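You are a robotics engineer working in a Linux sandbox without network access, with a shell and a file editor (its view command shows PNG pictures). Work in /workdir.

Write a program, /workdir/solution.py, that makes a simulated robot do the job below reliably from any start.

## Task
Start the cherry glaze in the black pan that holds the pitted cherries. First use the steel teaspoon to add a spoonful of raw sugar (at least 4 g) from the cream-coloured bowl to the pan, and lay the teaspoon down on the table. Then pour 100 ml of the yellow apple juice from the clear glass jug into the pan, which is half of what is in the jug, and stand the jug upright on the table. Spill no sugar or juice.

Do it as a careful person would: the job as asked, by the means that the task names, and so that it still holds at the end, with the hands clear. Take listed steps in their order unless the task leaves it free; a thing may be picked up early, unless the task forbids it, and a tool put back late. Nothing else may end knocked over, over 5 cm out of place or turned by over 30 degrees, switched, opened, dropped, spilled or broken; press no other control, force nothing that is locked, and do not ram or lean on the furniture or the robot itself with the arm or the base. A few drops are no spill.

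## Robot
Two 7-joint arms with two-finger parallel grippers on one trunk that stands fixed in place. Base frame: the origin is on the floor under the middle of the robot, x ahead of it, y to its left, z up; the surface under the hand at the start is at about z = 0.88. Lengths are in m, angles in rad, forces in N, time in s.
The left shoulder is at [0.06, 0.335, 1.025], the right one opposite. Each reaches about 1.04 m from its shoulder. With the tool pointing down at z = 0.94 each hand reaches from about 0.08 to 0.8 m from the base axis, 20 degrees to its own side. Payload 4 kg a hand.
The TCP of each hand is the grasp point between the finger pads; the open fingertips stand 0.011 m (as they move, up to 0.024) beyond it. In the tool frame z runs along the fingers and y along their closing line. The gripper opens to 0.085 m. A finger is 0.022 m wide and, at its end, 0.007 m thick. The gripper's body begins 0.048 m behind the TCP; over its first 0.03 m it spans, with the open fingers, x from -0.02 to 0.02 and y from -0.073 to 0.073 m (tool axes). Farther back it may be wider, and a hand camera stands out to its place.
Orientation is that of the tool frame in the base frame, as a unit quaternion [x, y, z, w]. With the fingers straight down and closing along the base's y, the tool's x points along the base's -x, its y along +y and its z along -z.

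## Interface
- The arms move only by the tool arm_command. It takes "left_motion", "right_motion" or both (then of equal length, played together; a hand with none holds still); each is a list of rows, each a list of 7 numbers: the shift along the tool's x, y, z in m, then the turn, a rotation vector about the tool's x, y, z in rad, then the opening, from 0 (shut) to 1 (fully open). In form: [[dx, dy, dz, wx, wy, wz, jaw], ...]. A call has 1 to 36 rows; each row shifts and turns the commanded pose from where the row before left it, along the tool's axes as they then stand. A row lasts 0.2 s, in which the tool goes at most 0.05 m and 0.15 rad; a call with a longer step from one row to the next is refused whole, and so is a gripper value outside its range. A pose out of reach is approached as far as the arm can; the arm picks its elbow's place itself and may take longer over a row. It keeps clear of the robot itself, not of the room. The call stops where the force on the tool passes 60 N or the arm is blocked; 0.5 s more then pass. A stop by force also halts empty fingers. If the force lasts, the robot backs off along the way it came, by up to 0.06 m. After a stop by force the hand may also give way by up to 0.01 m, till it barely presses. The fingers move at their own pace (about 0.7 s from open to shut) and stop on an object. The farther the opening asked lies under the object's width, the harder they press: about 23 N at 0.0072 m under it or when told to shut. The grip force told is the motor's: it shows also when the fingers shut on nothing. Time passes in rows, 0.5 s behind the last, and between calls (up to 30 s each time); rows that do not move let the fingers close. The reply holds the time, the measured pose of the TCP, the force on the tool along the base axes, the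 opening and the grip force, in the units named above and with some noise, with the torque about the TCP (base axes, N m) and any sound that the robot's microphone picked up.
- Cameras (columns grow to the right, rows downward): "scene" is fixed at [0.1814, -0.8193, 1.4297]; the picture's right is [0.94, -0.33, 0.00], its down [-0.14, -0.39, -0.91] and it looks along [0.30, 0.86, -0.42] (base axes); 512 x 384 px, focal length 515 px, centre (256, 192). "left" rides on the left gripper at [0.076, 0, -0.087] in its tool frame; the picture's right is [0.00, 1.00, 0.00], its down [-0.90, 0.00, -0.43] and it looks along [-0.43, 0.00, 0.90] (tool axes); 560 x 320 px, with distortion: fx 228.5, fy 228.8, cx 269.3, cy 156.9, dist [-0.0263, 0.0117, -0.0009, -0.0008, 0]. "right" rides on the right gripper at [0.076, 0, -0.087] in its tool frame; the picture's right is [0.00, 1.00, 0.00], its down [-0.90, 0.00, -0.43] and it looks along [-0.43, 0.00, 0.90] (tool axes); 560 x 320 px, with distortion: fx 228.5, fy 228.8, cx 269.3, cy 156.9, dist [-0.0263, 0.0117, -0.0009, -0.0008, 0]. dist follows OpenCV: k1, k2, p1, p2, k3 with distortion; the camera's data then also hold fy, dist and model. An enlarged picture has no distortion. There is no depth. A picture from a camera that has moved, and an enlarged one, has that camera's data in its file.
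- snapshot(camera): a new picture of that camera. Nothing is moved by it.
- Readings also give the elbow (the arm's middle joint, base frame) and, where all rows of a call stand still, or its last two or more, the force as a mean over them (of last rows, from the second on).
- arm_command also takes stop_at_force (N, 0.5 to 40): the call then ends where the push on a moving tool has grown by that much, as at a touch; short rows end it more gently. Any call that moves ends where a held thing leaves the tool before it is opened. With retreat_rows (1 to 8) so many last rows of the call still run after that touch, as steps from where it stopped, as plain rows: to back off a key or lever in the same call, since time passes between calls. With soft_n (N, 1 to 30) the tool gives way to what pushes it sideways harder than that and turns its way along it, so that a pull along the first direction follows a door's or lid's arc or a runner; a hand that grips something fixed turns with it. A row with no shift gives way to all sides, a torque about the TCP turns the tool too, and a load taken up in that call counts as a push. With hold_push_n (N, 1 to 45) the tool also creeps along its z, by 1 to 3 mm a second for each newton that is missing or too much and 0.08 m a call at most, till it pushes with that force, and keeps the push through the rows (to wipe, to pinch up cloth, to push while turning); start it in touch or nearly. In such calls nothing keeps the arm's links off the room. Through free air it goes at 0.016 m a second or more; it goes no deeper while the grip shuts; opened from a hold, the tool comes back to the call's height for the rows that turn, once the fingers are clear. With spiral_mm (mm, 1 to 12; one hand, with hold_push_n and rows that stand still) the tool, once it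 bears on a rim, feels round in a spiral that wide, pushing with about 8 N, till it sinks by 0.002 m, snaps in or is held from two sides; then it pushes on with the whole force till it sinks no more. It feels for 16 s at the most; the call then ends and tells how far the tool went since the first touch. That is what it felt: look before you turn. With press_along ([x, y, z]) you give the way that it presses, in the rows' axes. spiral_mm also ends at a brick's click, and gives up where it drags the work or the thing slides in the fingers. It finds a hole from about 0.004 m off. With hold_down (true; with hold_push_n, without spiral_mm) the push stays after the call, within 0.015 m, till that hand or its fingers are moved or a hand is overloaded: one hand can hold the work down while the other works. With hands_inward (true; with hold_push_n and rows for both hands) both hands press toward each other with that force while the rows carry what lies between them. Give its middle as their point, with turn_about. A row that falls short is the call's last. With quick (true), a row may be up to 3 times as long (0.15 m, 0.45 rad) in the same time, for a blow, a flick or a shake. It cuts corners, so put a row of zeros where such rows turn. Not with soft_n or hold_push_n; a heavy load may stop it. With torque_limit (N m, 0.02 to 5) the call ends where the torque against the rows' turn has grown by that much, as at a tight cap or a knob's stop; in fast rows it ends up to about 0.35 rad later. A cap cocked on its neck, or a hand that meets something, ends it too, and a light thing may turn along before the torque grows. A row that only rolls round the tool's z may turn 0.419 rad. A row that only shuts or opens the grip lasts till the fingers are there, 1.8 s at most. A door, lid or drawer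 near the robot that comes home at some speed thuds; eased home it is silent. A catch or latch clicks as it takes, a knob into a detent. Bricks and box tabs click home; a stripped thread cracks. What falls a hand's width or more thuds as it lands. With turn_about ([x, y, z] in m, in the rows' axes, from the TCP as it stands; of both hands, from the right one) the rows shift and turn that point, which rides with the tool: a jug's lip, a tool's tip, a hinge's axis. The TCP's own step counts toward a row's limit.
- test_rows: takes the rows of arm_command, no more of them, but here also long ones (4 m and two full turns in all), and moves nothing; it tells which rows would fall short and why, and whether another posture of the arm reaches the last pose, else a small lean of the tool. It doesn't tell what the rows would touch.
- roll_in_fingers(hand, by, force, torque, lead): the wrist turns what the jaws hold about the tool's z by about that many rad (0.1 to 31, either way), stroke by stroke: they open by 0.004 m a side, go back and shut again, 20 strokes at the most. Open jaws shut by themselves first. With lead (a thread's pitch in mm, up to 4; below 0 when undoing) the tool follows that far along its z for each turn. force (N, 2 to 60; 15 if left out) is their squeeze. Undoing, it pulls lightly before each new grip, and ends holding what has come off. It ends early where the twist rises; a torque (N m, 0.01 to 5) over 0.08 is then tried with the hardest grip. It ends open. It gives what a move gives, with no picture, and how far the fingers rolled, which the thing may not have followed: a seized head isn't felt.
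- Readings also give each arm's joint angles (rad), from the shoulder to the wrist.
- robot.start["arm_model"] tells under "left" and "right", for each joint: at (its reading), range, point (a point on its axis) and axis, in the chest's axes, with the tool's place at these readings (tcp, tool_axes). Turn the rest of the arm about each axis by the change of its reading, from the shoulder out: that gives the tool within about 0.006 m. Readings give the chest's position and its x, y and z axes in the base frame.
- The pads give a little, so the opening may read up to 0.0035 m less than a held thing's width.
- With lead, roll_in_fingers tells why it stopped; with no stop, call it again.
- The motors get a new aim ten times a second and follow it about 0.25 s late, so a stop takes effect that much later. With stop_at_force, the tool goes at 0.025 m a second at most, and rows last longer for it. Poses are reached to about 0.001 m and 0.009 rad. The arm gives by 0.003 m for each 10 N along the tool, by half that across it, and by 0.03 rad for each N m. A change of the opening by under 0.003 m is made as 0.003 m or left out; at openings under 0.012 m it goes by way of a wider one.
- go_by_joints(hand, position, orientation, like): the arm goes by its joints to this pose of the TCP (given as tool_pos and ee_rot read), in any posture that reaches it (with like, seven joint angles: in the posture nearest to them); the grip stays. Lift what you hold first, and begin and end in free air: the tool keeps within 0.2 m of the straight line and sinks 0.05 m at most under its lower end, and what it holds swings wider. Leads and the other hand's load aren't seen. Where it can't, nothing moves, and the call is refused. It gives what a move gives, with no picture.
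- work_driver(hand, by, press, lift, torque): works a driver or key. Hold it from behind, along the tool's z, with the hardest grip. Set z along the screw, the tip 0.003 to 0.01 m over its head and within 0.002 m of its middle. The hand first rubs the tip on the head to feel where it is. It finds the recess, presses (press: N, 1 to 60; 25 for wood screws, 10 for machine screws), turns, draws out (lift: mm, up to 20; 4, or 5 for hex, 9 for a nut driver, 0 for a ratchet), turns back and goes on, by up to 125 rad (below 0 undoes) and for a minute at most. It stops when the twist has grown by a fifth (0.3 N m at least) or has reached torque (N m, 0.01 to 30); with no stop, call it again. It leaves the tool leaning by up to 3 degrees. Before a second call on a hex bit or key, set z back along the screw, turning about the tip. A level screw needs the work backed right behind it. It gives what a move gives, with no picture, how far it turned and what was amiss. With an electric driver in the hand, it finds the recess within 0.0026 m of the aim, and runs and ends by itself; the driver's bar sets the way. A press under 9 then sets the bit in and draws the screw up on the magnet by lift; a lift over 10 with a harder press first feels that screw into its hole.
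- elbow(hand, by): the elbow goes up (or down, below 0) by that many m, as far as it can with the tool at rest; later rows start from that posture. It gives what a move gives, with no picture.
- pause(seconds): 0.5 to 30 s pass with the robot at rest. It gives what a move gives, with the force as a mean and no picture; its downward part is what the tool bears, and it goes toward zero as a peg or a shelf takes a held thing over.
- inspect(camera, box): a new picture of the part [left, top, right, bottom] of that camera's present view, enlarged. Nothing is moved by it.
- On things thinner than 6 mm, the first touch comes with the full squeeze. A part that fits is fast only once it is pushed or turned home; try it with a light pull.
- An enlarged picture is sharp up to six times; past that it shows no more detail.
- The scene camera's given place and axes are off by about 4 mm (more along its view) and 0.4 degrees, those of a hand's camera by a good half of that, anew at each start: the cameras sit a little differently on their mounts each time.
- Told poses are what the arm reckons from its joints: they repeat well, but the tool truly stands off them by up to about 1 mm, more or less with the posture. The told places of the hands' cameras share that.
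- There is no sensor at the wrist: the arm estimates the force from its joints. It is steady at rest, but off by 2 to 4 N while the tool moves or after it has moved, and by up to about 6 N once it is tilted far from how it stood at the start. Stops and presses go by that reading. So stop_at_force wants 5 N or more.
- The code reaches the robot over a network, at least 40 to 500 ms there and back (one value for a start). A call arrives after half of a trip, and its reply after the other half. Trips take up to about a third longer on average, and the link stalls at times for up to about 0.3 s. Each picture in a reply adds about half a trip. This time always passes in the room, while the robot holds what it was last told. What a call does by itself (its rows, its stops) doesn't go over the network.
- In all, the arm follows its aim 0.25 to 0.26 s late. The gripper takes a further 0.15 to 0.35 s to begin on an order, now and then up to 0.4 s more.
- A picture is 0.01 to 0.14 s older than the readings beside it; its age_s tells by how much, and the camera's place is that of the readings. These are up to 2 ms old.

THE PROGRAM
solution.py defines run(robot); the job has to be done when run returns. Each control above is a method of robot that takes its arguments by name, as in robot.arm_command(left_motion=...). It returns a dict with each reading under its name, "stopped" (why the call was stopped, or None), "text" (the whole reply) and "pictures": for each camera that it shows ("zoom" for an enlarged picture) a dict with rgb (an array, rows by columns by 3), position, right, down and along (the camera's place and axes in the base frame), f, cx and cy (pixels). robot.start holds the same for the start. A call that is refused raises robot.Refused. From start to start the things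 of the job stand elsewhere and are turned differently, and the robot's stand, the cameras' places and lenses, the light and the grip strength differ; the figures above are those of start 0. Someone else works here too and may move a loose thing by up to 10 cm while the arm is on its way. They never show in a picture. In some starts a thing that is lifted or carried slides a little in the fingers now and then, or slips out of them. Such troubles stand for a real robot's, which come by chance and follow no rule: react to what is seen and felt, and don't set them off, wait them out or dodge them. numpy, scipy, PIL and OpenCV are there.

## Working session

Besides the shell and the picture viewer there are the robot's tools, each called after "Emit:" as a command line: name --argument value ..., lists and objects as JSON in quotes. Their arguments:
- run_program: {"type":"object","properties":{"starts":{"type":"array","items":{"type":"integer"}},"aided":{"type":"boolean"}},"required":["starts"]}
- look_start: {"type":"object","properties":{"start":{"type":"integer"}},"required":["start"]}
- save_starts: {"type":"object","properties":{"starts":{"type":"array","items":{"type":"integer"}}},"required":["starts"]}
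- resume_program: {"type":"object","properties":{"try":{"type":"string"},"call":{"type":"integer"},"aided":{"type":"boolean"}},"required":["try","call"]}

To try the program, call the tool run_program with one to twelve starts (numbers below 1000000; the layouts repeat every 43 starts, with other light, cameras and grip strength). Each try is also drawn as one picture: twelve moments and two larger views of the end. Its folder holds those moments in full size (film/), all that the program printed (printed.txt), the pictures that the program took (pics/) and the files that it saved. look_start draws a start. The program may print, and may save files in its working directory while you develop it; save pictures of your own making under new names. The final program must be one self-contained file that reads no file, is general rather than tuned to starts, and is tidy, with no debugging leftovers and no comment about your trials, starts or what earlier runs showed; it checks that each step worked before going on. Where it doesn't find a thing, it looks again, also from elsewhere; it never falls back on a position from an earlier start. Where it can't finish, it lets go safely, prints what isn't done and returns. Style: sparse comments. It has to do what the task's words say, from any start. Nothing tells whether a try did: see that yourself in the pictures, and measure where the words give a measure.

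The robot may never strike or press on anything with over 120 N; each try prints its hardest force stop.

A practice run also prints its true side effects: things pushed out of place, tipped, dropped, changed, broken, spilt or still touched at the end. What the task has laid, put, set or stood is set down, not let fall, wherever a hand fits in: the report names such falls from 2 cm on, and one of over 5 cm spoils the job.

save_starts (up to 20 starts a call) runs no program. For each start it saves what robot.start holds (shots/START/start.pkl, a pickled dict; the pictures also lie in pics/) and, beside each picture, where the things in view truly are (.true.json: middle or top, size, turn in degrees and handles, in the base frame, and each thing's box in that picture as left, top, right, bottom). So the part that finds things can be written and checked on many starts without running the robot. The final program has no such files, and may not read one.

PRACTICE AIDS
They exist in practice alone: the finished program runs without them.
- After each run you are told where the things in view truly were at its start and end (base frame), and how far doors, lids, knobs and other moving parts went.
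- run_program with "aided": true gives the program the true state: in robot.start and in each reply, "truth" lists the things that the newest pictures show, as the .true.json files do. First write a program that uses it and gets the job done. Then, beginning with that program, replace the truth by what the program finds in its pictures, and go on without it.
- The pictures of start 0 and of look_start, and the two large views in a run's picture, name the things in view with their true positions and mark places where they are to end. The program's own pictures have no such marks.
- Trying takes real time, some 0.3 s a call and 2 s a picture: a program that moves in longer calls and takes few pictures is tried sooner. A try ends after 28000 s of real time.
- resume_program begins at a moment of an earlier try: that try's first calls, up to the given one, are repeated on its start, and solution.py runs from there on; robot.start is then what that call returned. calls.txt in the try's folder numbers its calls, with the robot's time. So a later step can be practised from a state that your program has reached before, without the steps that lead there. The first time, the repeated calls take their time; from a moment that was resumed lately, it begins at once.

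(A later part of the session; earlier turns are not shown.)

View /workdir/v/a.png

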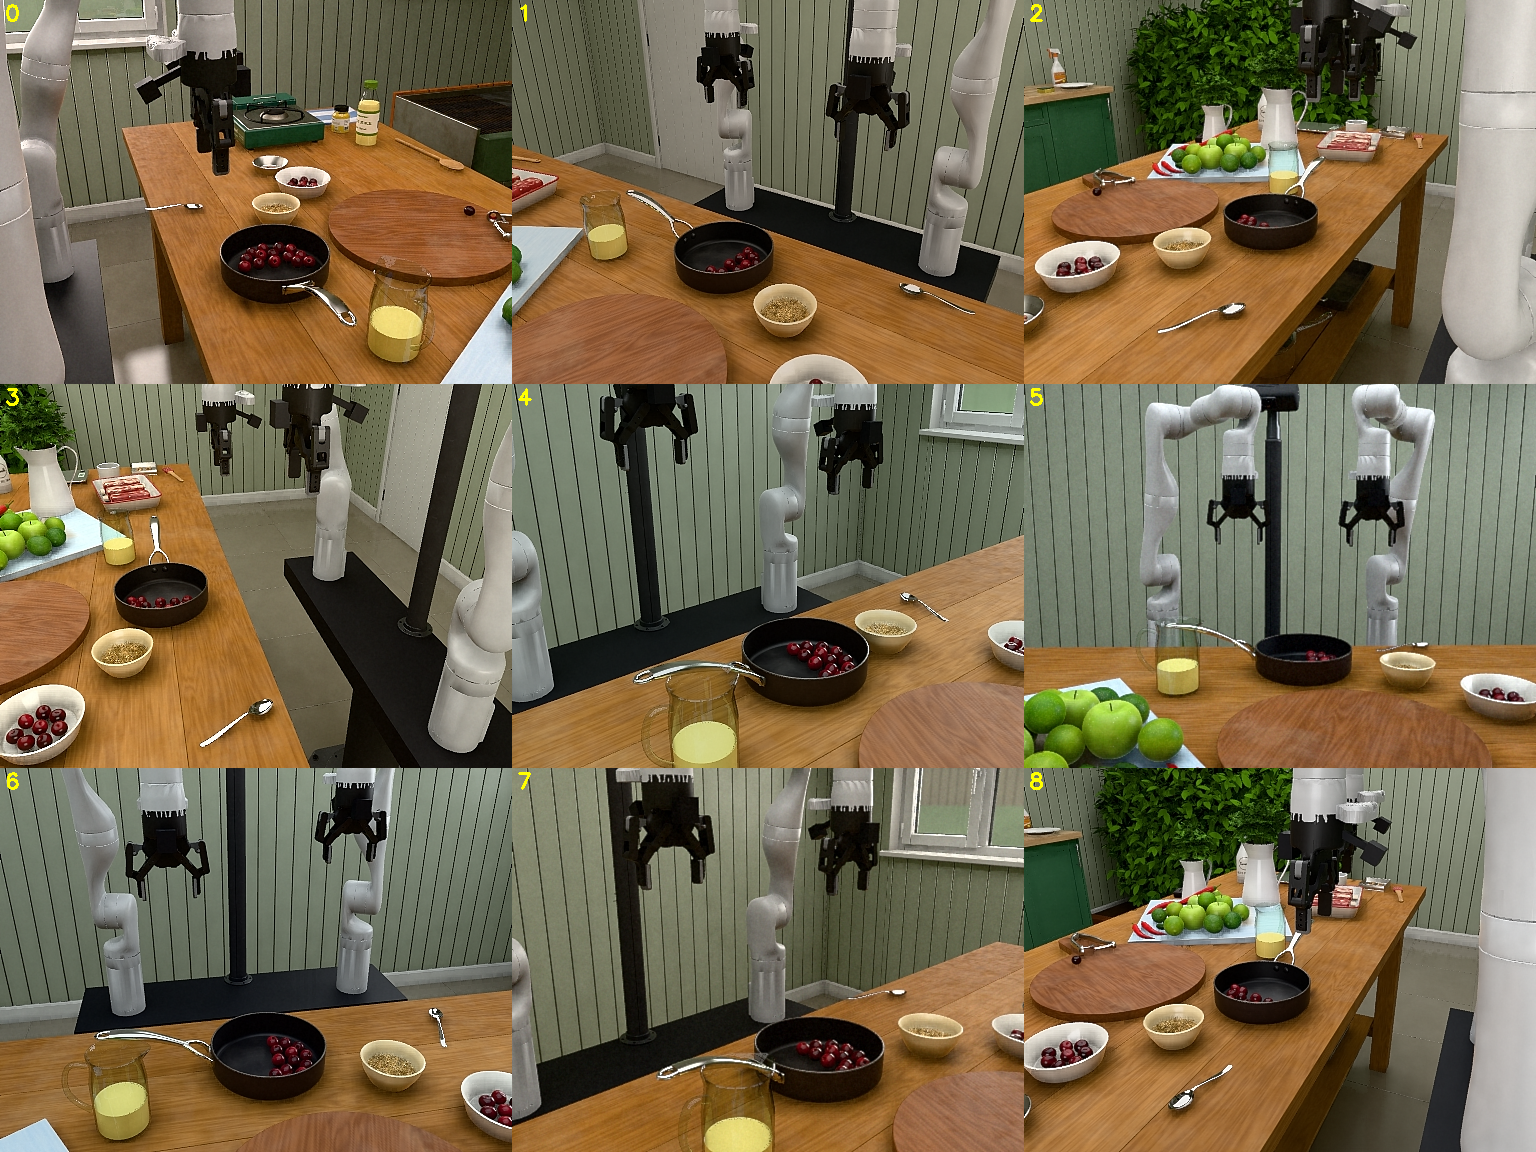

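View /workdir/v/b.png

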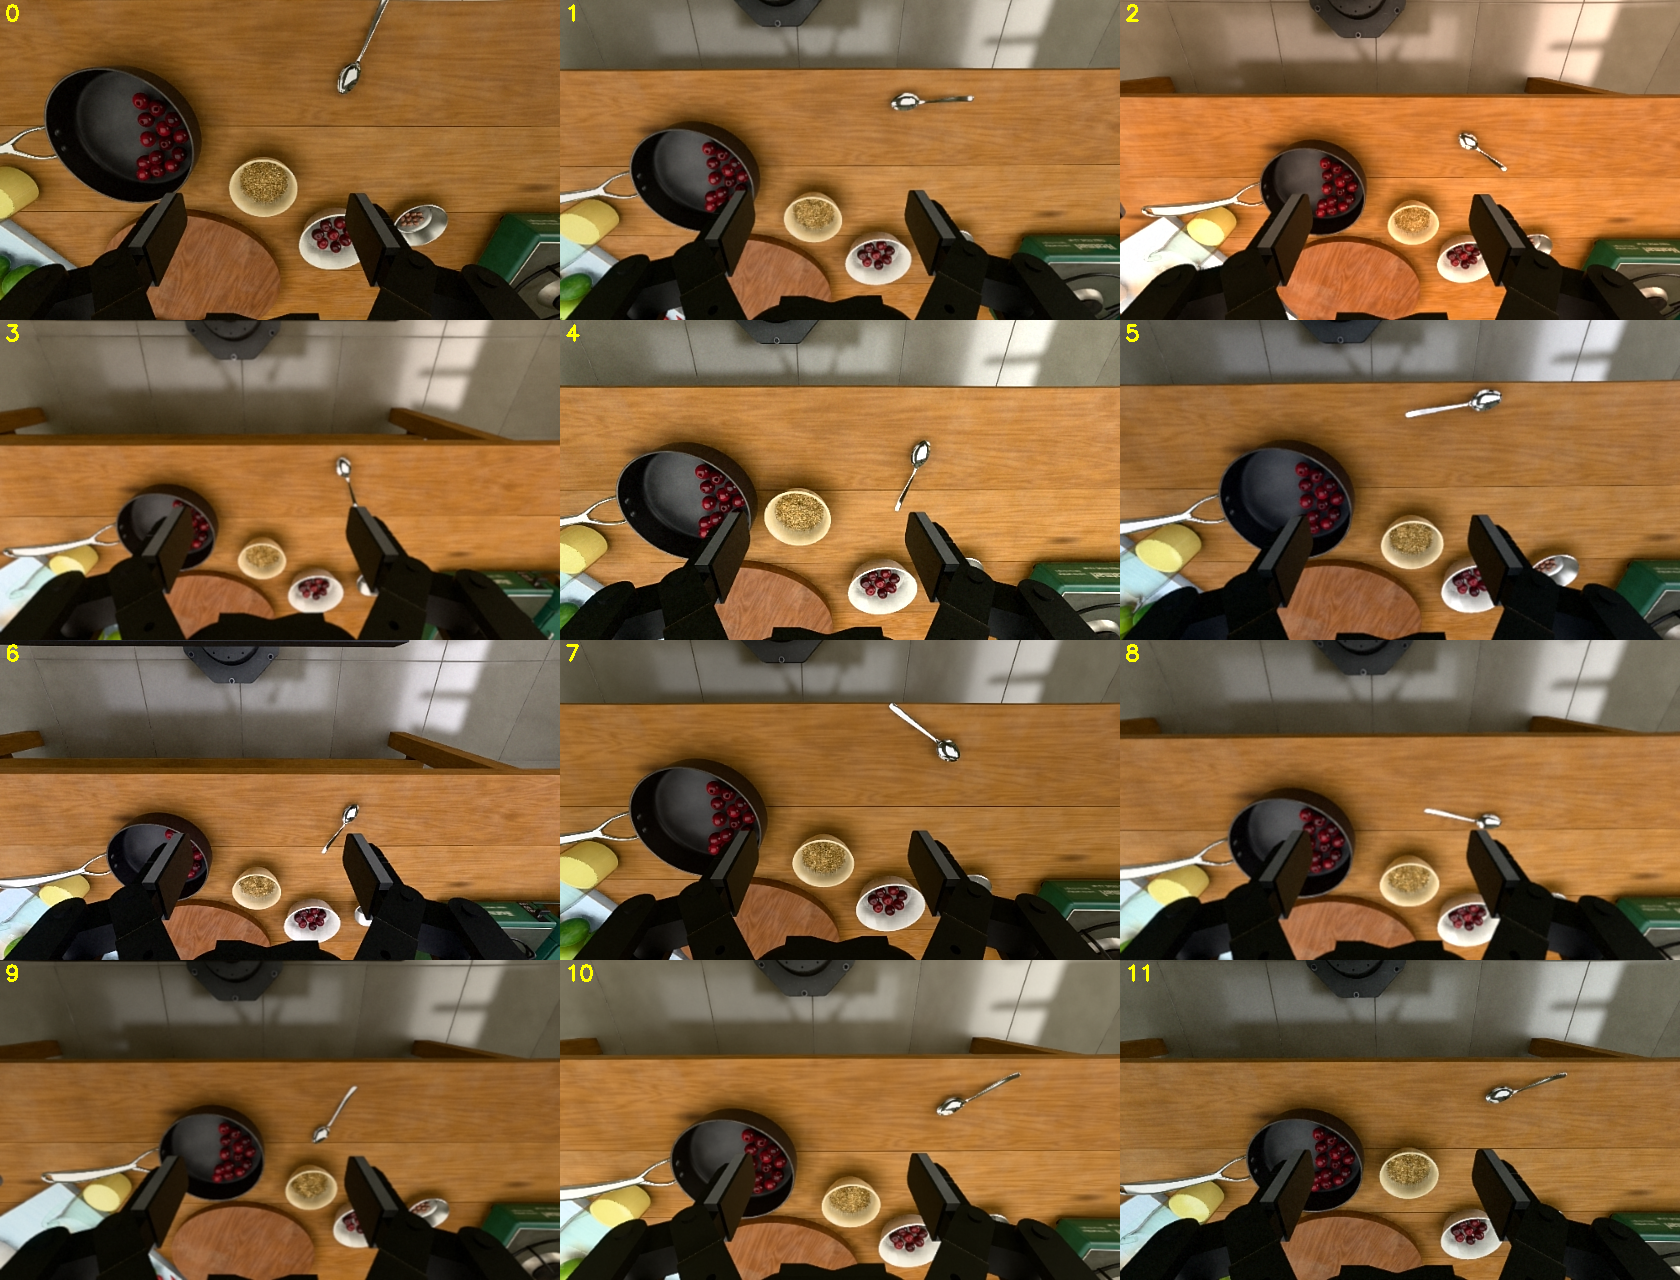

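View /workdir/v/c.png

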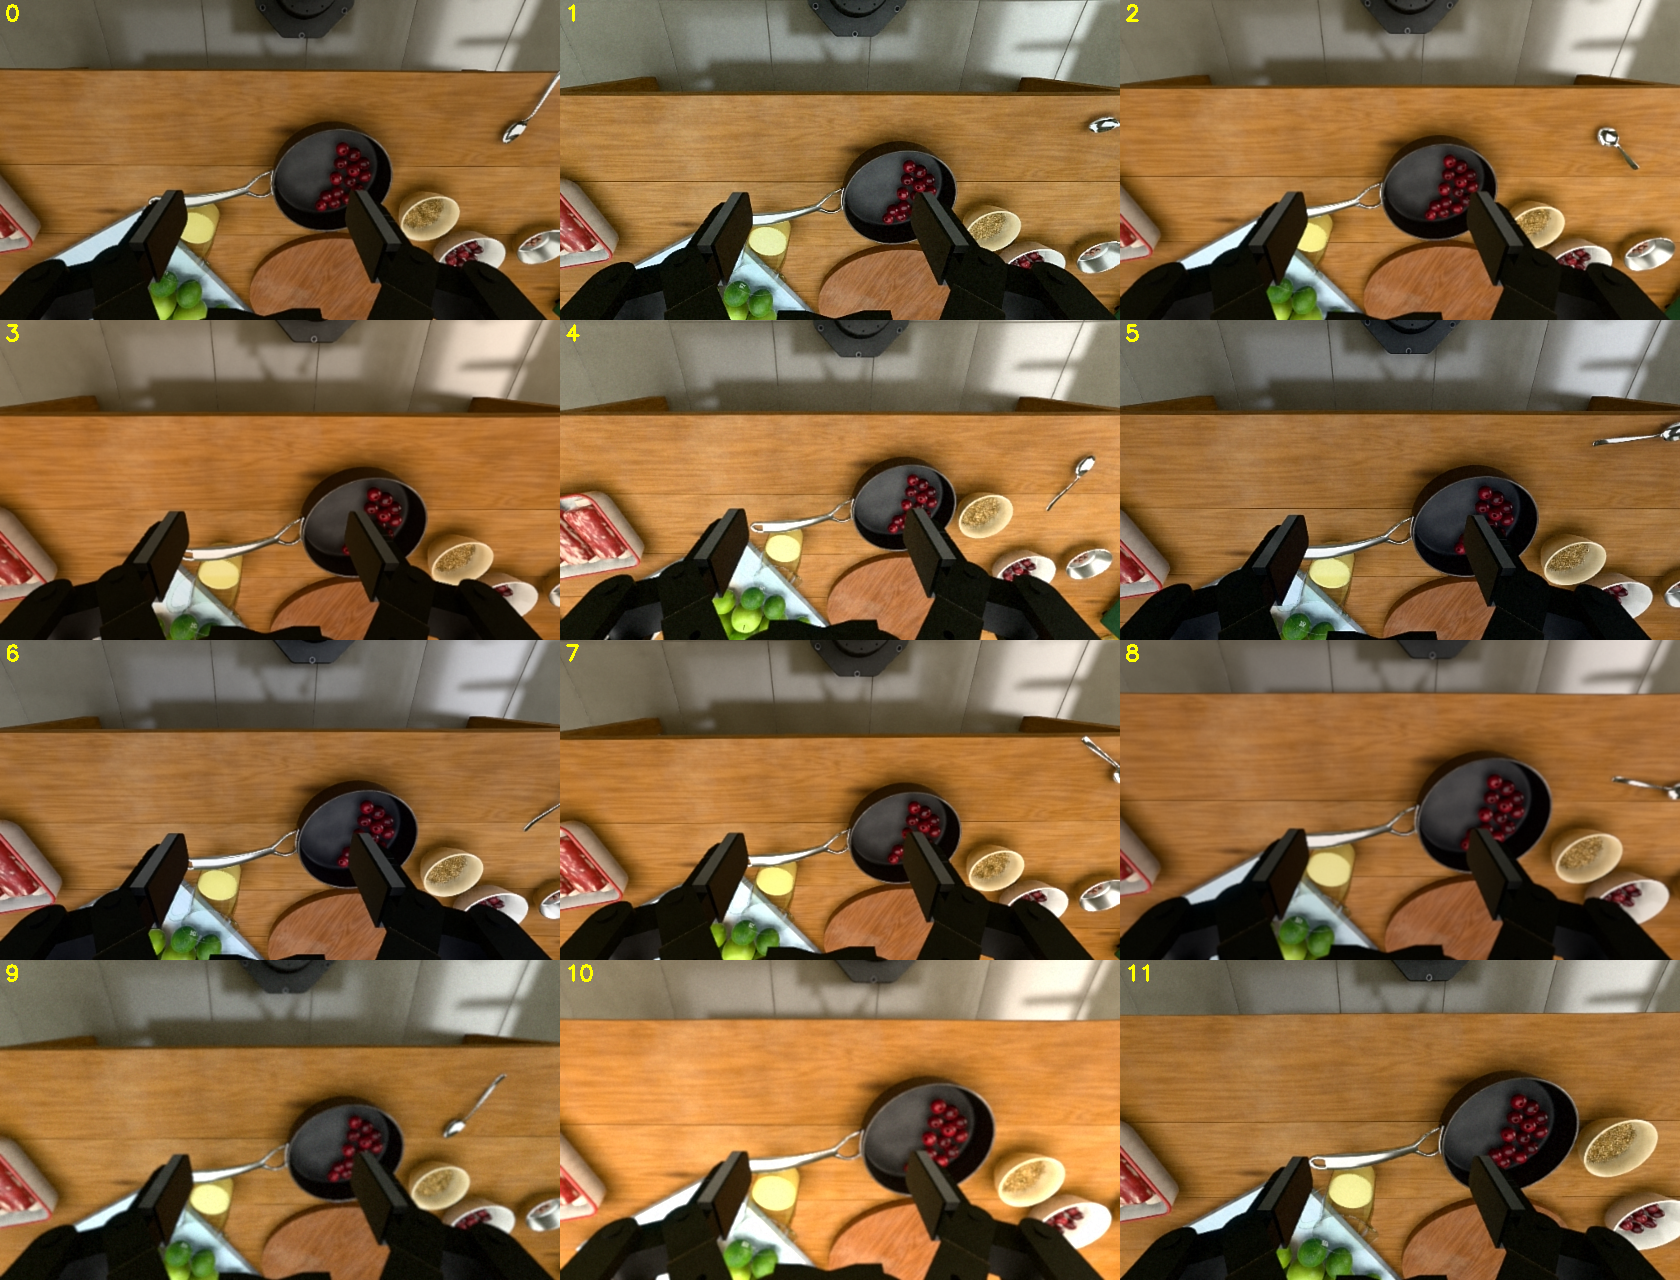

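```bash
cd /workdir; cat > dev/lib0.py <<'E'
import numpy as np, cv2, pickle
from scipy.spatial.transform import Rotation as Rot
np.set_printoptions(precision=4, suppress=True, linewidth=160)
DOWN = np.diag([-1.0, 1.0, -1.0])
def rx(a): return Rot.from_rotvec([a,0,0]).as_matrix()
def ry(a): return Rot.from_rotvec([0,a,0]).as_matrix()
def rz(a): return Rot.from_rotvec([0,0,a]).as_matrix()
D=np.radians
class Bot:
    def __init__(s, robot):
        s.r=robot; s.last=robot.start; s.truth=robot.start.get('truth'); s.n=0
        s.jaw={h:(1.0 if robot.start[h+'_opening']>0.08 else 0.0) for h in ('left','right')}
    def take(s, rep):
        if 'left_tool_pos' in rep: s.last=rep
        if rep.get('truth'): s.truth=rep['truth']
        return rep
    def pose(s,h): return np.array(s.last[h+'_tool_pos']), Rot.from_quat(s.last[h+'_ee_rot']).as_matrix()
    def rows(s,h,way,jaw=None,step=0.04,turn=0.12):
        p,R=s.pose(h); out=[]
        if jaw is not None: s.jaw[h]=jaw
        for q,Q in way:
            q=np.array(q,float); w=Rot.from_matrix(R.T@Q).as_rotvec()
            n=max(1,int(np.ceil(max(np.linalg.norm(q-p)/step,np.linalg.norm(w)/turn))))
            d=(q-p)/n; dR=Rot.from_rotvec(w/n).as_matrix()
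            for i in range(n):
                out.append([*map(float,R.T@d),*map(float,w/n),s.jaw[h]]); R=R@dR
            p=q
        return out
    def play(s,h,rows,**kw):
        for i in range(0,len(rows),36):
            rep=s.take(s.r.arm_command(**{h+'_motion':rows[i:i+36]},**kw))
            if rep['stopped']: print('stopped',rep['stopped']); break
        return rep
    def go(s,h,p,R,jaw=None,step=0.04,turn=0.12,**kw):
        rep=s.play(h,s.rows(h,[(p,R)],jaw,step,turn),**kw)
        a,A=s.pose(h)
        print(h,'go',np.array(p),'err',a-p,np.degrees(Rot.from_matrix(A@R.T).as_rotvec()),'F',rep[h+'_ft_force'],'open',rep[h+'_opening'],'t',rep['time_s'],list(rep['pictures']))
        return rep
    def save(s,name,rep):
        pickle.dump(rep,open(name+'.pkl','wb'))
def thing(truth,name):
    if isinstance(truth,dict):
        truth=truth.get('things',truth)
    for t in truth:
        if t['name']==name: return t
def project(c,P):
    P=np.atleast_2d(P)-c['position']; x=P@c['right']/(P@c['along']); y=P@c['down']/(P@c['along'])
    if 'dist' in c:
        k1,k2,p1,p2,k3=c['dist']; r=x*x+y*y; g=1+k1*r+k2*r*r+k3*r**3
        x,y=x*g+2*p1*x*y+p2*(r+2*x*x),y*g+p1*(r+2*y*y)+2*p2*x*y
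    return np.stack([c['cx']+c['f']*x,c['cy']+c.get('fy',c['f'])*y],-1)
def box_of(c,P,r):
    P=np.array(P); u=project(c,P)[0]; s=c['f']*r/((P-c['position'])@c['along'])
    H,W=c['rgb'].shape[:2]
    return [int(max(0,u[0]-s)),int(max(0,u[1]-s)),int(min(W,u[0]+s)),int(min(H,u[1]+s))]
CAM=np.array([0.076,0,-0.087]); LOOK=np.array([-0.43,0,0.903])
def view_pose(target,R,dist):
    return np.array(target)-R@(CAM+LOOK*dist)
E
cat > dev/e1.py <<'E'
def run(robot):
    b=Bot(robot); print(b.truth)
    T=b.truth
    jug=np.array(thing(T,'glass juice jug')['centre']); sp=thing(T,'teaspoon'); bowl=np.array(thing(T,'cream sugar bowl')['centre'])
    def look(h,t,R,d,r,name):
        rep=b.go(h,view_pose(t,R,d),R)
        if h not in rep['pictures']: rep=robot.snapshot(camera=h)
        b.save(name,rep)
        z=robot.inspect(camera=h,box=box_of(rep['pictures'][h],t,r)); b.save(name+'z',z)
        print(z['text'])
    rep=robot.snapshot(camera='scene'); print(rep['text'], rep.keys())
    z=robot.inspect(camera='scene',box=box_of(rep['pictures']['scene'],jug,0.09)); b.save('sj',z)
    z=robot.inspect(camera='scene',box=box_of(rep['pictures']['scene'],sp['centre'],0.09)); b.save('ss',z)
    z=robot.inspect(camera='scene',box=box_of(rep['pictures']['scene'],bowl,0.07)); b.save('sb',z)
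    look('left',sp['centre'],ry(D(25))@DOWN,0.22,0.08,'sp_top')
    look('left',bowl,ry(D(25))@DOWN,0.22,0.07,'bowl_top')
    look('left',bowl,ry(D(-20))@DOWN,0.22,0.07,'bowl_45')
    b.go('left',[0.35,0.35,1.15],DOWN)
    look('right',jug,ry(D(25))@DOWN,0.27,0.09,'jug_top')
    look('right',jug,ry(D(-20))@DOWN,0.27,0.09,'jug_45')
    look('right',jug+[0,0,0.02],ry(D(-45))@DOWN,0.30,0.09,'jug_side')
    print(b.last['text'])
E
cat dev/lib0.py dev/e1.py > solution.py
```

```text
(no output)
```

Emit:
run_program --starts '[2]' --aided true

```text
start 2: the program ran to its end; ended at 17 s after 23 calls; force stops 0; side effects: none; picture: runs/004_start2/film.png
truly, at the start (base frame, m): teaspoon middle [0.46, 0.339, 0.887], turned -127.0 degrees; cream sugar bowl middle [0.61, 0.2, 0.905], turned -90.0 degrees; black pan middle [0.53, -0.095, 0.933], turned -90.0 degrees; wooden table top [0.65, 0.05, 0.88], turned -90.0 degrees; glass juice jug middle [0.63, -0.263, 0.948], turned -90.0 degrees; pitted cherry middle [0.477, 0.021, 0.895], turned -2.0 degrees; pitted cherry middle [0.505, 0.022, 0.895], turned -78.0 degrees; pitted cherry middle [0.487, 0.043, 0.895], turned -30.0 degrees; pitted cherry middle [0.536, 0.019, 0.896], turned -159.0 degrees; pitted cherry middle [0.519, 0.048, 0.895], turned -103.0 degrees; pitted cherry middle [0.505, 0.064, 0.895], turned 32.0 degrees; pitted cherry middle [0.544, 0.046, 0.895], turned 180.0 degrees; pitted cherry middle [0.577, 0.003, 0.895], turned 81.0 degrees; pitted cherry middle [0.531, 0.071, 0.895], turned -51.0 degrees; pitted cherry middle [0.568, 0.024, 0.895], turned 127.0 degrees; pitted cherry middle [0.563, 0.063, 0.895], turned -143.0 degrees
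truly, at the end (base frame, m): teaspoon middle [0.46, 0.339, 0.887], turned -127.0 degrees; cream sugar bowl middle [0.61, 0.2, 0.905], turned -90.0 degrees; black pan middle [0.53, -0.095, 0.933], turned -90.0 degrees; wooden table top [0.65, 0.05, 0.88], turned -90.0 degrees; glass juice jug middle [0.63, -0.263, 0.948], turned -90.0 degrees; pitted cherry middle [0.477, 0.021, 0.895], turned -2.0 degrees; pitted cherry middle [0.505, 0.022, 0.895], turned -78.0 degrees; pitted cherry middle [0.577, 0.003, 0.895], turned 81.0 degrees; pitted cherry middle [0.536, 0.019, 0.896], turned -159.0 degrees; pitted cherry middle [0.6, -0.004, 0.895], turned 153.0 degrees; pitted cherry middle [0.568, 0.024, 0.895], turned 127.0 degrees; pitted cherry middle [0.487, 0.043, 0.895], turned -30.0 degrees; pitted cherry middle [0.593, 0.022, 0.895], turned 50.0 degrees; pitted cherry middle [0.519, 0.048, 0.895], turned -103.0 degrees; pitted cherry middle [0.544, 0.046, 0.895], turned 180.0 degrees; pitted cherry middle [0.505, 0.064, 0.895], turned 32.0 degrees
t_top_z': [0.876, 0.915]}, {'name': 'pitted cherry', 'centre': [0.531, 0.071, 0.895], 'size': [0.023, 0.022, 0.02], 'yaw': -51.0, 'tilt': 44, 'foot_top_z': [0.879, 0.91]}, {'name': 'pitted cherry', 'centre': [0.568, 0.024, 0.895], 'size': [0.024, 0.023, 0.02], 'yaw': 127.0, 'tilt': 67, 'foot_top_z': [0.878, 0.912]}, {'name': 'pitted cherry', 'centre': [0.563, 0.063, 0.895], 'size': [0.024, 0.023, 0.021], 'yaw': -143.0, 'tilt': 55, 'foot_top_z': [0.876, 0.915]}]
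taken dict_keys(['stopped', 'text', 'taken', 'truth', 'pictures'])
left go [0.4903 0.339  0.9961] err [-0.      0.0005 -0.0006] [-0.2238  0.07    0.0496] F [0.5, 1.7, 0.8] open 0.0851 t 2.9 []
1.90 times; it has an f, cx and cy of its own
left go [0.6403 0.2    1.0141] err [-0.0592  0.0541 -0.008 ] [-0.1118 -0.1785  0.0248] F [0.3, 0.2, 0.0] open 0.0851 t 4.8 []
2.10 times; it has an f, cx and cy of its own
left go [0.5543 0.2    1.0036] err [-0.0002  0.0004  0.0004] [ 0.0929 -0.1487  0.1327] F [1.5, -0.4, 1.0] open 0.0851 t 7.0 []
2.17 times; it has an f, cx and cy of its own
left go [0.35 0.35 1.15] err [ 0.0002 -0.0005  0.0002] [-0.1146 -0.3438 -0.3438] F [-0.9, -1.0, 0.5] open 0.0851 t 11.7 []
right go [ 0.6599 -0.263   1.1071] err [-0.1362  0.0816  0.0343] [  0.0248 -11.5602   0.1121] F [0.5, 1.4, 0.8] open 0.0851 t 13.6 []
2.46 times; it has an f, cx and cy of its own
right go [ 0.5387 -0.263   1.0816] err [-0.0002 -0.0005  0.0014] [ 0.2654 -0.0359 -0.1859] F [-0.3, 0.8, -0.2] open 0.0851 t 15.5 []
2.10 times; it has an f, cx and cy of its own
right go [ 0.4625 -0.263   1.0606] err [ 0.0005 -0.0005 -0.0009] [-0.0438 -0.2838  0.1059] F [0.5, 0.1, -2.5] open 0.0851 t 17.2 []
2.31 times; it has an f, cx and cy of its own
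time_s: 17.2
left_tool_pos: [0.3504, 0.3495, 1.15]
left_ee_rot: [0.003, 1.0, 0.0, -0.001]
left_ft_force: [0.6, -0.9, 0.9]
left_moment: [0.03, 0.19, 0.1]
left_opening: 0.0851
left_gripper_force: 0.0
left_joint angles: [-1.312, 0.499, -1.941, 1.553, 0.469, 1.761, 2.569]
left_elbow: [0.0961, 0.5231, 1.3971]
right_tool_pos: [0.463, -0.2635, 1.0597]
right_ee_rot: [-0.001, 0.923, 0.0, 0.385]
right_ft_force: [0.5, 0.1, -2.5]
right_moment: [0.15, -0.45, -0.07]
right_opening: 0.0851
right_gripper_force: 0.0
right_joint angles: [-0.047, -0.183, -0.314, 2.279, 0.499, 0.305, 2.438]
right_elbow: [-0.019, -0.3319, 1.4379]
right joints allow a turn about the tool's z of: [6.283, -0.873]
chest position: [0.0002, 0.0, 1.0248]
chest axes: [[1.0, 0.0, -0.0001], [0.0, 1.0, 0.0], [0.0001, 0.0, 1.0]]
```

```bash
cd /workdir; ls -R runs/004_start2; cat runs/004_start2/calls.txt; ls . pics
```

```text
runs/004_start2:
bowl_45.pkl
bowl_45z.pkl
bowl_top.pkl
bowl_topz.pkl
calls.txt
film
film.png
jug_45.pkl
jug_45z.pkl
jug_side.pkl
jug_sidez.pkl
jug_top.pkl
jug_topz.pkl
pics
printed.txt
sb.pkl
sj.pkl
solution.py
sp_top.pkl
sp_topz.pkl
ss.pkl

runs/004_start2/film:
00_0s.png
01_0s.png
02_0s.png
03_0s.png
04_0s.png
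05_7s.png
06_7s.png
07_14s.png
08_14s.png
09_14s.png
10_17s.png
11_17s.png

runs/004_start2/pics:
000_left.json
000_left.png
000_right.json
000_right.png
000_scene.json
000_scene.png
001_scene.json
001_scene.png
002_zoom.json
002_zoom.png
003_zoom.json
003_zoom.png
004_zoom.json
004_zoom.png
006_left.json
006_left.png
007_zoom.json
007_zoom.png
009_left.json
009_left.png
010_zoom.json
010_zoom.png
013_left.json
013_left.png
014_zoom.json
014_zoom.png
018_right.json
018_right.png
019_zoom.json
019_zoom.png
021_right.json
021_right.png
022_zoom.json
022_zoom.png
024_right.json
024_right.png
025_zoom.json
025_zoom.png
1 0.1 s snapshot
2 0.2 s inspect
3 0.4 s inspect
4 0.5 s inspect
5 2.9 s arm_command
6 3.0 s snapshot
7 3.2 s inspect
8 4.8 s arm_command
9 4.9 s snapshot
10 5.0 s inspect
11 7.0 s arm_command
12 7.1 s snapshot
13 7.2 s inspect
14 11.7 s arm_command
15 13.6 s arm_command
16 13.7 s snapshot
17 13.8 s inspect
18 15.5 s arm_command
19 15.6 s snapshot
20 15.7 s inspect
21 17.2 s arm_command
22 17.2 s snapshot
23 17.4 s inspect
.:
dev
pics
runs
shots
solution.py
start0
v

pics:
```

View /workdir/runs/004_start2/film.png

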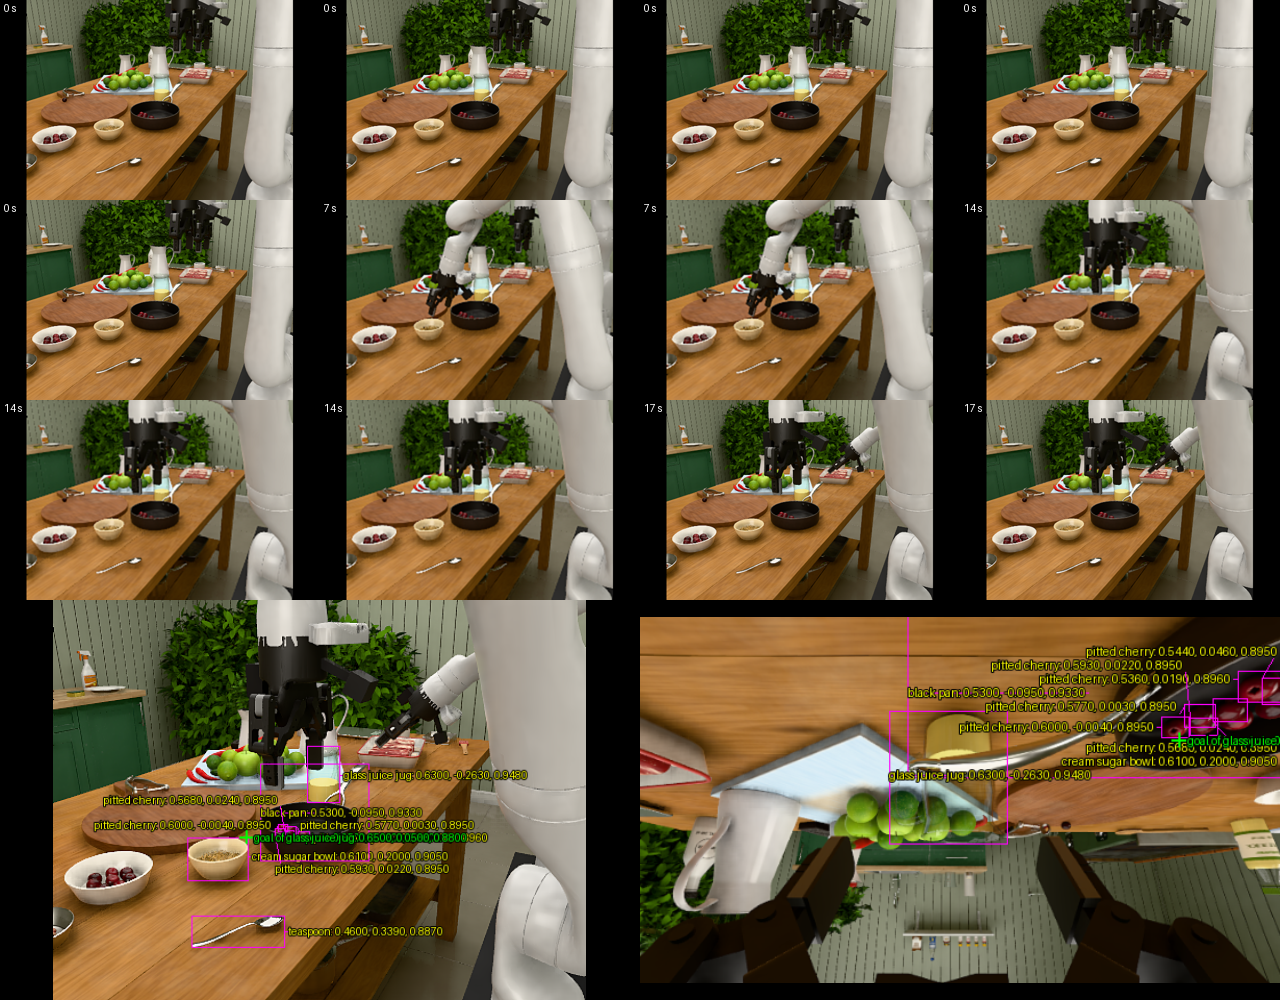

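```bash
cd /workdir; cat > dev/tile.py <<'E'
import sys,cv2,numpy as np
out=sys.argv[1]; cols=int(sys.argv[2]); fs=sys.argv[3:]
ims=[cv2.imread(f) for f in fs]
H=max(i.shape[0] for i in ims); W=max(i.shape[1] for i in ims)
T=[]
for f,i in zip(fs,ims):
    c=np.zeros((H,W,3),np.uint8); c[:i.shape[0],:i.shape[1]]=i
    p=f.split('/'); cv2.putText(c,(p[1] if len(p)>2 else '')+' '+p[-1][:-4],(3,12),0,0.4,(0,255,255),1); T.append(c)
while len(T)%cols: T.append(T[0]*0)
cv2.imwrite(out,np.vstack([np.hstack(T[i:i+cols]) for i in range(0,len(T),cols)]))
print([i.shape for i in ims][:12])
E
python3 dev/tile.py v/a.png 3 runs/004_start2/pics/*zoom.png; cat runs/004_start2/pics/022_zoom.json
```

```text
[(384, 512, 3), (384, 512, 3), (384, 512, 3), (318, 560, 3), (318, 560, 3), (318, 560, 3), (318, 560, 3), (318, 560, 3), (318, 560, 3)]
{"position": [0.437, -0.2637, 1.1388], "right": [0.003, 1.0, 0.0048], "down": [0.7009, -0.0055, 0.7132], "along": [0.7132, 0.0011, -0.7009], "f": 479.5, "cx": 280.5, "cy": 161.8, "age_s": 0.039}
```

View /workdir/v/a.png

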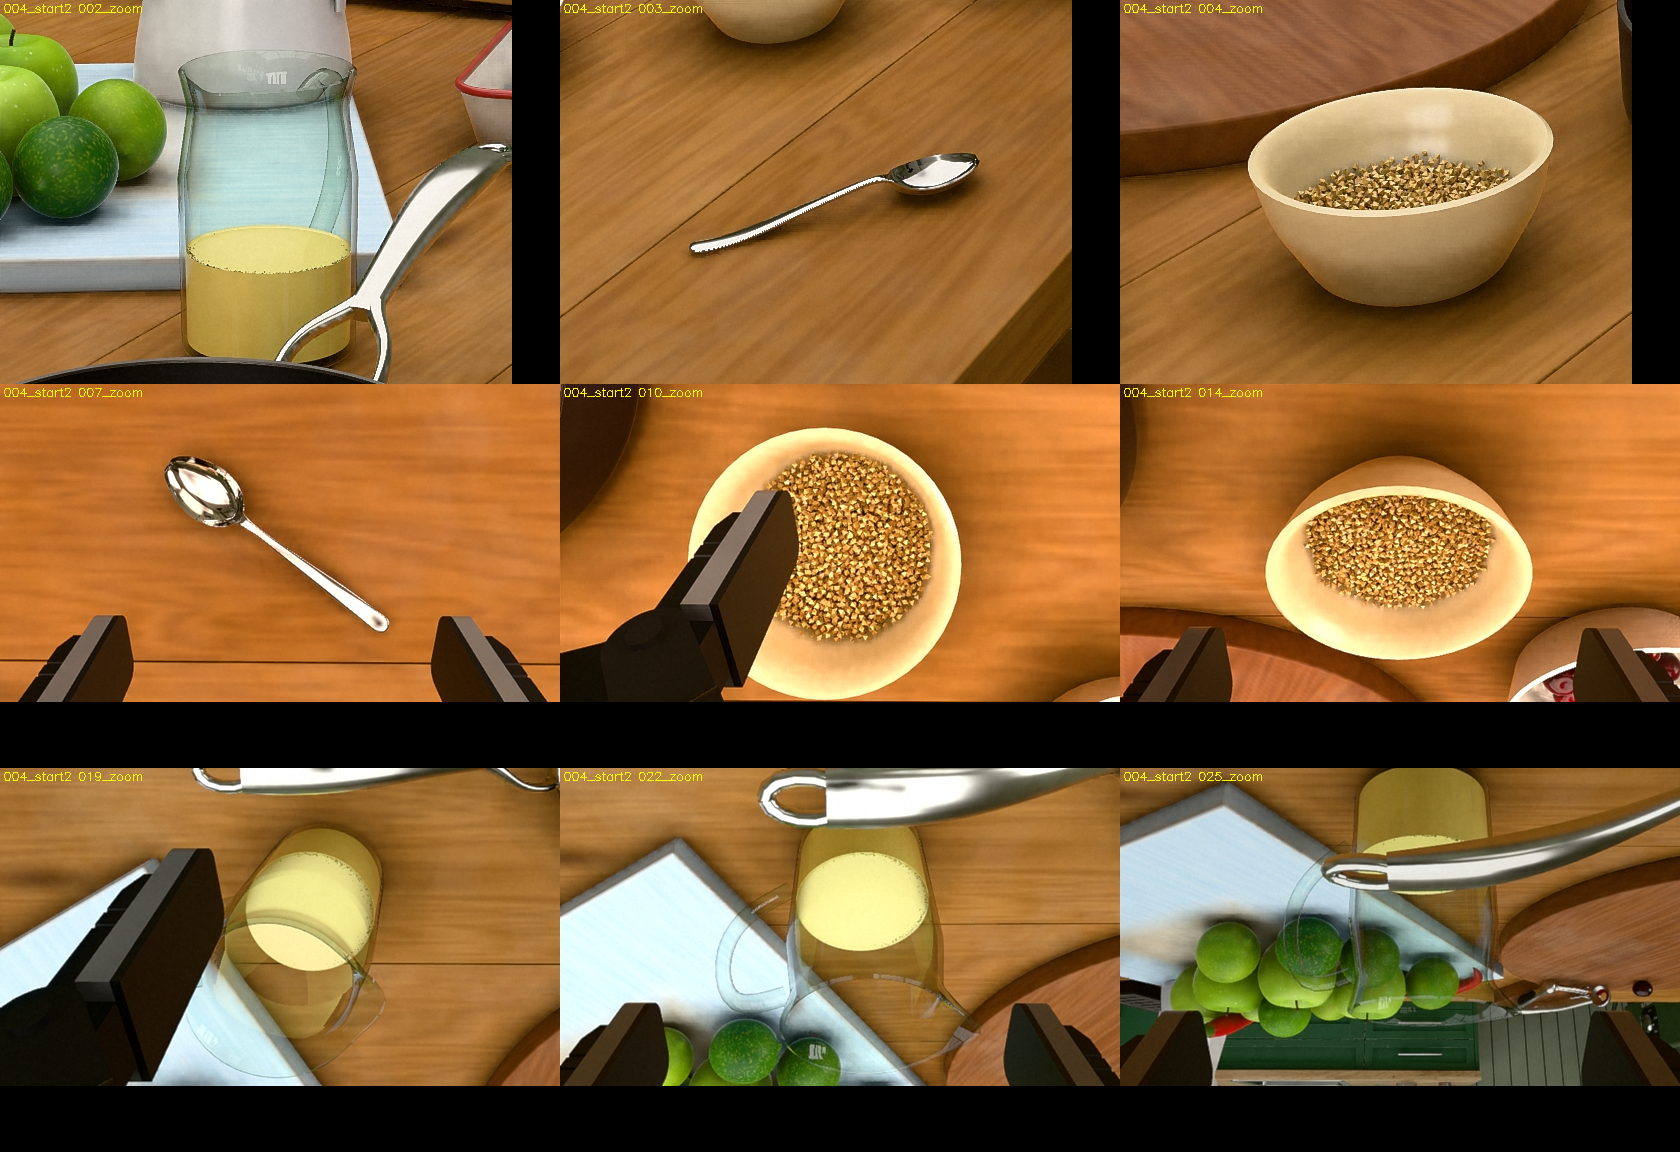

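```bash
cd /workdir; cat > dev/e2.py <<'E'
def run(robot):
    b=Bot(robot)
    T=b.truth
    jug=np.array(thing(T,'glass juice jug')['centre']); sp=thing(T,'teaspoon'); bowl=np.array(thing(T,'cream sugar bowl')['centre']); pan=np.array(thing(T,'black pan')['centre'])
    c=robot.start['pictures']['scene']
    z=robot.inspect(camera='scene',box=box_of(c,jug,0.08)); b.save('sj',z)
    z=robot.inspect(camera='scene',box=box_of(c,sp['centre'],0.06)); b.save('ss',z)
    z=robot.inspect(camera='scene',box=box_of(c,bowl,0.05)); b.save('sb',z)
    z=robot.inspect(camera='scene',box=box_of(c,pan,0.16)); b.save('sp',z)
E
cat dev/lib0.py dev/e2.py > solution.py
```

```text
(no output)
```

Emit:
run_program --starts '[5,6,21,20]' --aided true

```text
start 5: the program ran to its end; ended at 1 s after 4 calls; force stops 0; side effects: none; picture: runs/005_start5/film.png
truly, at the start (base frame, m): teaspoon middle [0.382, 0.305, 0.887], turned 101.0 degrees; cream sugar bowl middle [0.61, 0.25, 0.905], turned -90.0 degrees; black pan middle [0.53, -0.045, 0.933], turned -90.0 degrees; glass juice jug middle [0.63, -0.213, 0.948], turned -90.0 degrees; pitted cherry middle [0.505, 0.114, 0.895], turned 32.0 degrees; pitted cherry middle [0.487, 0.093, 0.895], turned -30.0 degrees; pitted cherry middle [0.531, 0.121, 0.895], turned -51.0 degrees; pitted cherry middle [0.477, 0.071, 0.895], turned -2.0 degrees; pitted cherry middle [0.519, 0.098, 0.895], turned -103.0 degrees; pitted cherry middle [0.505, 0.072, 0.895], turned -78.0 degrees; pitted cherry middle [0.544, 0.096, 0.895], turned 180.0 degrees; pitted cherry middle [0.563, 0.113, 0.895], turned -143.0 degrees; pitted cherry middle [0.536, 0.069, 0.896], turned -159.0 degrees; pitted cherry middle [0.583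, 0.098, 0.895], turned 102.0 degrees; pitted cherry middle [0.568, 0.074, 0.895], turned 127.0 degrees; pitted cherry middle [0.577, 0.053, 0.895], turned 81.0 degrees
truly, at the end (base frame, m): teaspoon middle [0.382, 0.305, 0.887], turned 101.0 degrees; cream sugar bowl middle [0.61, 0.25, 0.905], turned -90.0 degrees; black pan middle [0.53, -0.045, 0.933], turned -90.0 degrees; glass juice jug middle [0.63, -0.213, 0.948], turned -90.0 degrees; pitted cherry middle [0.505, 0.114, 0.895], turned 32.0 degrees; pitted cherry middle [0.487, 0.093, 0.895], turned -30.0 degrees; pitted cherry middle [0.531, 0.121, 0.895], turned -51.0 degrees; pitted cherry middle [0.477, 0.071, 0.895], turned -2.0 degrees; pitted cherry middle [0.519, 0.098, 0.895], turned -103.0 degrees; pitted cherry middle [0.505, 0.072, 0.895], turned -78.0 degrees; pitted cherry middle [0.544, 0.096, 0.895], turned 180.0 degrees; pitted cherry middle [0.563, 0.113, 0.895], turned -143.0 degrees; pitted cherry middle [0.536, 0.069, 0.896], turned -159.0 degrees; pitted cherry middle [0.583, 0.098, 0.895], turned 102.0 degrees; pitted cherry middle [0.568, 0.074, 0.895], turned 127.0 degrees; pitted cherry middle [0.577, 0.053, 0.895], turned 81.0 degrees

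start 6: the program ran to its end; ended at 1 s after 4 calls; force stops 0; side effects: none; picture: runs/005_start6/film.png
truly, at the start (base frame, m): teaspoon middle [0.524, 0.325, 0.887], turned 158.0 degrees; cream sugar bowl middle [0.66, 0.15, 0.905], turned -90.0 degrees; black pan middle [0.58, -0.145, 0.933], turned -90.0 degrees; wooden table top [0.7, 0.0, 0.88], turned -90.0 degrees; glass juice jug middle [0.68, -0.313, 0.948], turned -90.0 degrees; pitted cherry middle [0.527, -0.028, 0.895], turned -2.0 degrees; pitted cherry middle [0.555, -0.028, 0.895], turned -78.0 degrees; pitted cherry middle [0.537, -0.007, 0.895], turned -30.0 degrees; pitted cherry middle [0.586, -0.031, 0.896], turned -159.0 degrees; pitted cherry middle [0.569, -0.002, 0.895], turned -103.0 degrees; pitted cherry middle [0.555, 0.014, 0.895], turned 32.0 degrees; pitted cherry middle [0.627, -0.047, 0.895], turned 81.0 degrees; pitted cherry middle [0.594, -0.004, 0.895], turned 180.0 degrees; pitted cherry middle [0.618, -0.026, 0.895], turned 127.0 degrees; pitted cherry middle [0.65, -0.053, 0.895], turned 153.0 degrees; pitted cherry middle [0.581, 0.021, 0.895], turned -51.0 degrees
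truly, at the end (base frame, m): teaspoon middle [0.524, 0.325, 0.887], turned 158.0 degrees; cream sugar bowl middle [0.66, 0.15, 0.905], turned -90.0 degrees; black pan middle [0.58, -0.145, 0.933], turned -90.0 degrees; wooden table top [0.7, 0.0, 0.88], turned -90.0 degrees; glass juice jug middle [0.68, -0.313, 0.948], turned -90.0 degrees; pitted cherry middle [0.527, -0.028, 0.895], turned -2.0 degrees; pitted cherry middle [0.555, -0.028, 0.895], turned -78.0 degrees; pitted cherry middle [0.537, -0.007, 0.895], turned -30.0 degrees; pitted cherry middle [0.586, -0.031, 0.896], turned -159.0 degrees; pitted cherry middle [0.569, -0.002, 0.895], turned -103.0 degrees; pitted cherry middle [0.555, 0.014, 0.895], turned 32.0 degrees; pitted cherry middle [0.627, -0.047, 0.895], turned 81.0 degrees; pitted cherry middle [0.594, -0.004, 0.895], turned 180.0 degrees; pitted cherry middle [0.618, -0.026, 0.895], turned 127.0 degrees; pitted cherry middle [0.65, -0.053, 0.895], turned 153.0 degrees; pitted cherry middle [0.581, 0.021, 0.895], turned -51.0 degrees

start 21: the program ran to its end; ended at 2 s after 4 calls; force stops 0; side effects: none; picture: runs/005_start21/film.png
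truly, at the start (base frame, m): teaspoon middle [0.413, 0.329, 0.887], turned 28.0 degrees; cream sugar bowl middle [0.61, 0.25, 0.905], turned -90.0 degrees; black pan middle [0.53, -0.045, 0.933], turned -90.0 degrees; wooden table top [0.65, 0.1, 0.88], turned -90.0 degrees; glass juice jug middle [0.63, -0.213, 0.948], turned -90.0 degrees; pitted cherry middle [0.477, 0.071, 0.895], turned -2.0 degrees; pitted cherry middle [0.505, 0.072, 0.895], turned -78.0 degrees; pitted cherry middle [0.487, 0.093, 0.895], turned -30.0 degrees; pitted cherry middle [0.536, 0.069, 0.896], turned -159.0 degrees; pitted cherry middle [0.519, 0.098, 0.895], turned -103.0 degrees; pitted cherry middle [0.505, 0.114, 0.895], turned 32.0 degrees; pitted cherry middle [0.544, 0.096, 0.895], turned 180.0 degrees; pitted cherry middle [0.577, 0.053, 0.895], turned 81.0 degrees; pitted cherry middle [0.568, 0.074, 0.895], turned 127.0 degrees; pitted cherry middle [0.531, 0.121, 0.895], turned -51.0 degrees; pitted cherry middle [0.6, 0.046, 0.895], turned 153.0 degrees
truly, at the end (base frame, m): teaspoon middle [0.413, 0.329, 0.887], turned 28.0 degrees; cream sugar bowl middle [0.61, 0.25, 0.905], turned -90.0 degrees; black pan middle [0.53, -0.045, 0.933], turned -90.0 degrees; wooden table top [0.65, 0.1, 0.88], turned -90.0 degrees; glass juice jug middle [0.63, -0.213, 0.948], turned -90.0 degrees; pitted cherry middle [0.477, 0.071, 0.895], turned -2.0 degrees; pitted cherry middle [0.505, 0.072, 0.895], turned -78.0 degrees; pitted cherry middle [0.487, 0.093, 0.895], turned -30.0 degrees; pitted cherry middle [0.536, 0.069, 0.896], turned -159.0 degrees; pitted cherry middle [0.519, 0.098, 0.895], turned -103.0 degrees; pitted cherry middle [0.505, 0.114, 0.895], turned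 32.0 degrees; pitted cherry middle [0.544, 0.096, 0.895], turned 180.0 degrees; pitted cherry middle [0.577, 0.053, 0.895], turned 81.0 degrees; pitted cherry middle [0.568, 0.074, 0.895], turned 127.0 degrees; pitted cherry middle [0.531, 0.121, 0.895], turned -51.0 degrees; pitted cherry middle [0.6, 0.046, 0.895], turned 153.0 degrees

start 20: the program ran to its end; ended at 1 s after 4 calls; force stops 0; side effects: none; picture: runs/005_start20/film.png
truly, at the start (base frame, m): teaspoon middle [0.465, 0.382, 0.887], turned -14.0 degrees; cream sugar bowl middle [0.66, 0.2, 0.905], turned -90.0 degrees; black pan middle [0.58, -0.095, 0.933], turned -90.0 degrees; wooden table top [0.7, 0.05, 0.88], turned -90.0 degrees; glass juice jug middle [0.68, -0.263, 0.948], turned -90.0 degrees; pitted cherry middle [0.555, 0.064, 0.895], turned 32.0 degrees; pitted cherry middle [0.537, 0.043, 0.895], turned -30.0 degrees; pitted cherry middle [0.581, 0.071, 0.895], turned -51.0 degrees; pitted cherry middle [0.527, 0.021, 0.895], turned -2.0 degrees; pitted cherry middle [0.569, 0.048, 0.895], turned -103.0 degrees; pitted cherry middle [0.555, 0.022, 0.895], turned -78.0 degrees; pitted cherry middle [0.594, 0.046, 0.895], turned 180.0 degrees; pitted cherry middle [0.613, 0.063, 0.895], turned -143.0 degrees; pitted cherry middle [0.586, 0.019, 0.896], turned -159.0 degrees; pitted cherry middle [0.633, 0.048, 0.895], turned 102.0 degrees; pitted cherry middle [0.618, 0.024, 0.895], turned 127.0 degrees
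truly, at the end (base frame, m): teaspoon middle [0.465, 0.382, 0.887], turned -14.0 degrees; cream sugar bowl middle [0.66, 0.2, 0.905], turned -90.0 degrees; black pan middle [0.58, -0.095, 0.933], turned -90.0 degrees; wooden table top [0.7, 0.05, 0.88], turned -90.0 degrees; glass juice jug middle [0.68, -0.263, 0.948], turned -90.0 degrees; pitted cherry middle [0.555, 0.064, 0.895], turned 32.0 degrees; pitted cherry middle [0.537, 0.043, 0.895], turned -30.0 degrees; pitted cherry middle [0.581, 0.071, 0.895], turned -51.0 degrees; pitted cherry middle [0.527, 0.021, 0.895], turned -2.0 degrees; pitted cherry middle [0.569, 0.048, 0.895], turned -103.0 degrees; pitted cherry middle [0.555, 0.022, 0.895], turned -78.0 degrees; pitted cherry middle [0.594, 0.046, 0.895], turned 180.0 degrees; pitted cherry middle [0.613, 0.063, 0.895], turned -143.0 degrees; pitted cherry middle [0.586, 0.019, 0.896], turned -159.0 degrees; pitted cherry middle [0.633, 0.048, 0.895], turned 102.0 degrees; pitted cherry middle [0.618, 0.024, 0.895], turned 127.0 degrees
```

```bash
cd /workdir; python3 dev/tile.py v/a.png 4 runs/005_start{5,6,21,20}/pics/*zoom.png
```

```text
[(384, 512, 3), (384, 512, 3), (384, 512, 3), (384, 512, 3), (384, 512, 3), (384, 512, 3), (384, 512, 3), (384, 512, 3), (384, 512, 3), (384, 512, 3), (384, 512, 3), (384, 512, 3)]
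```

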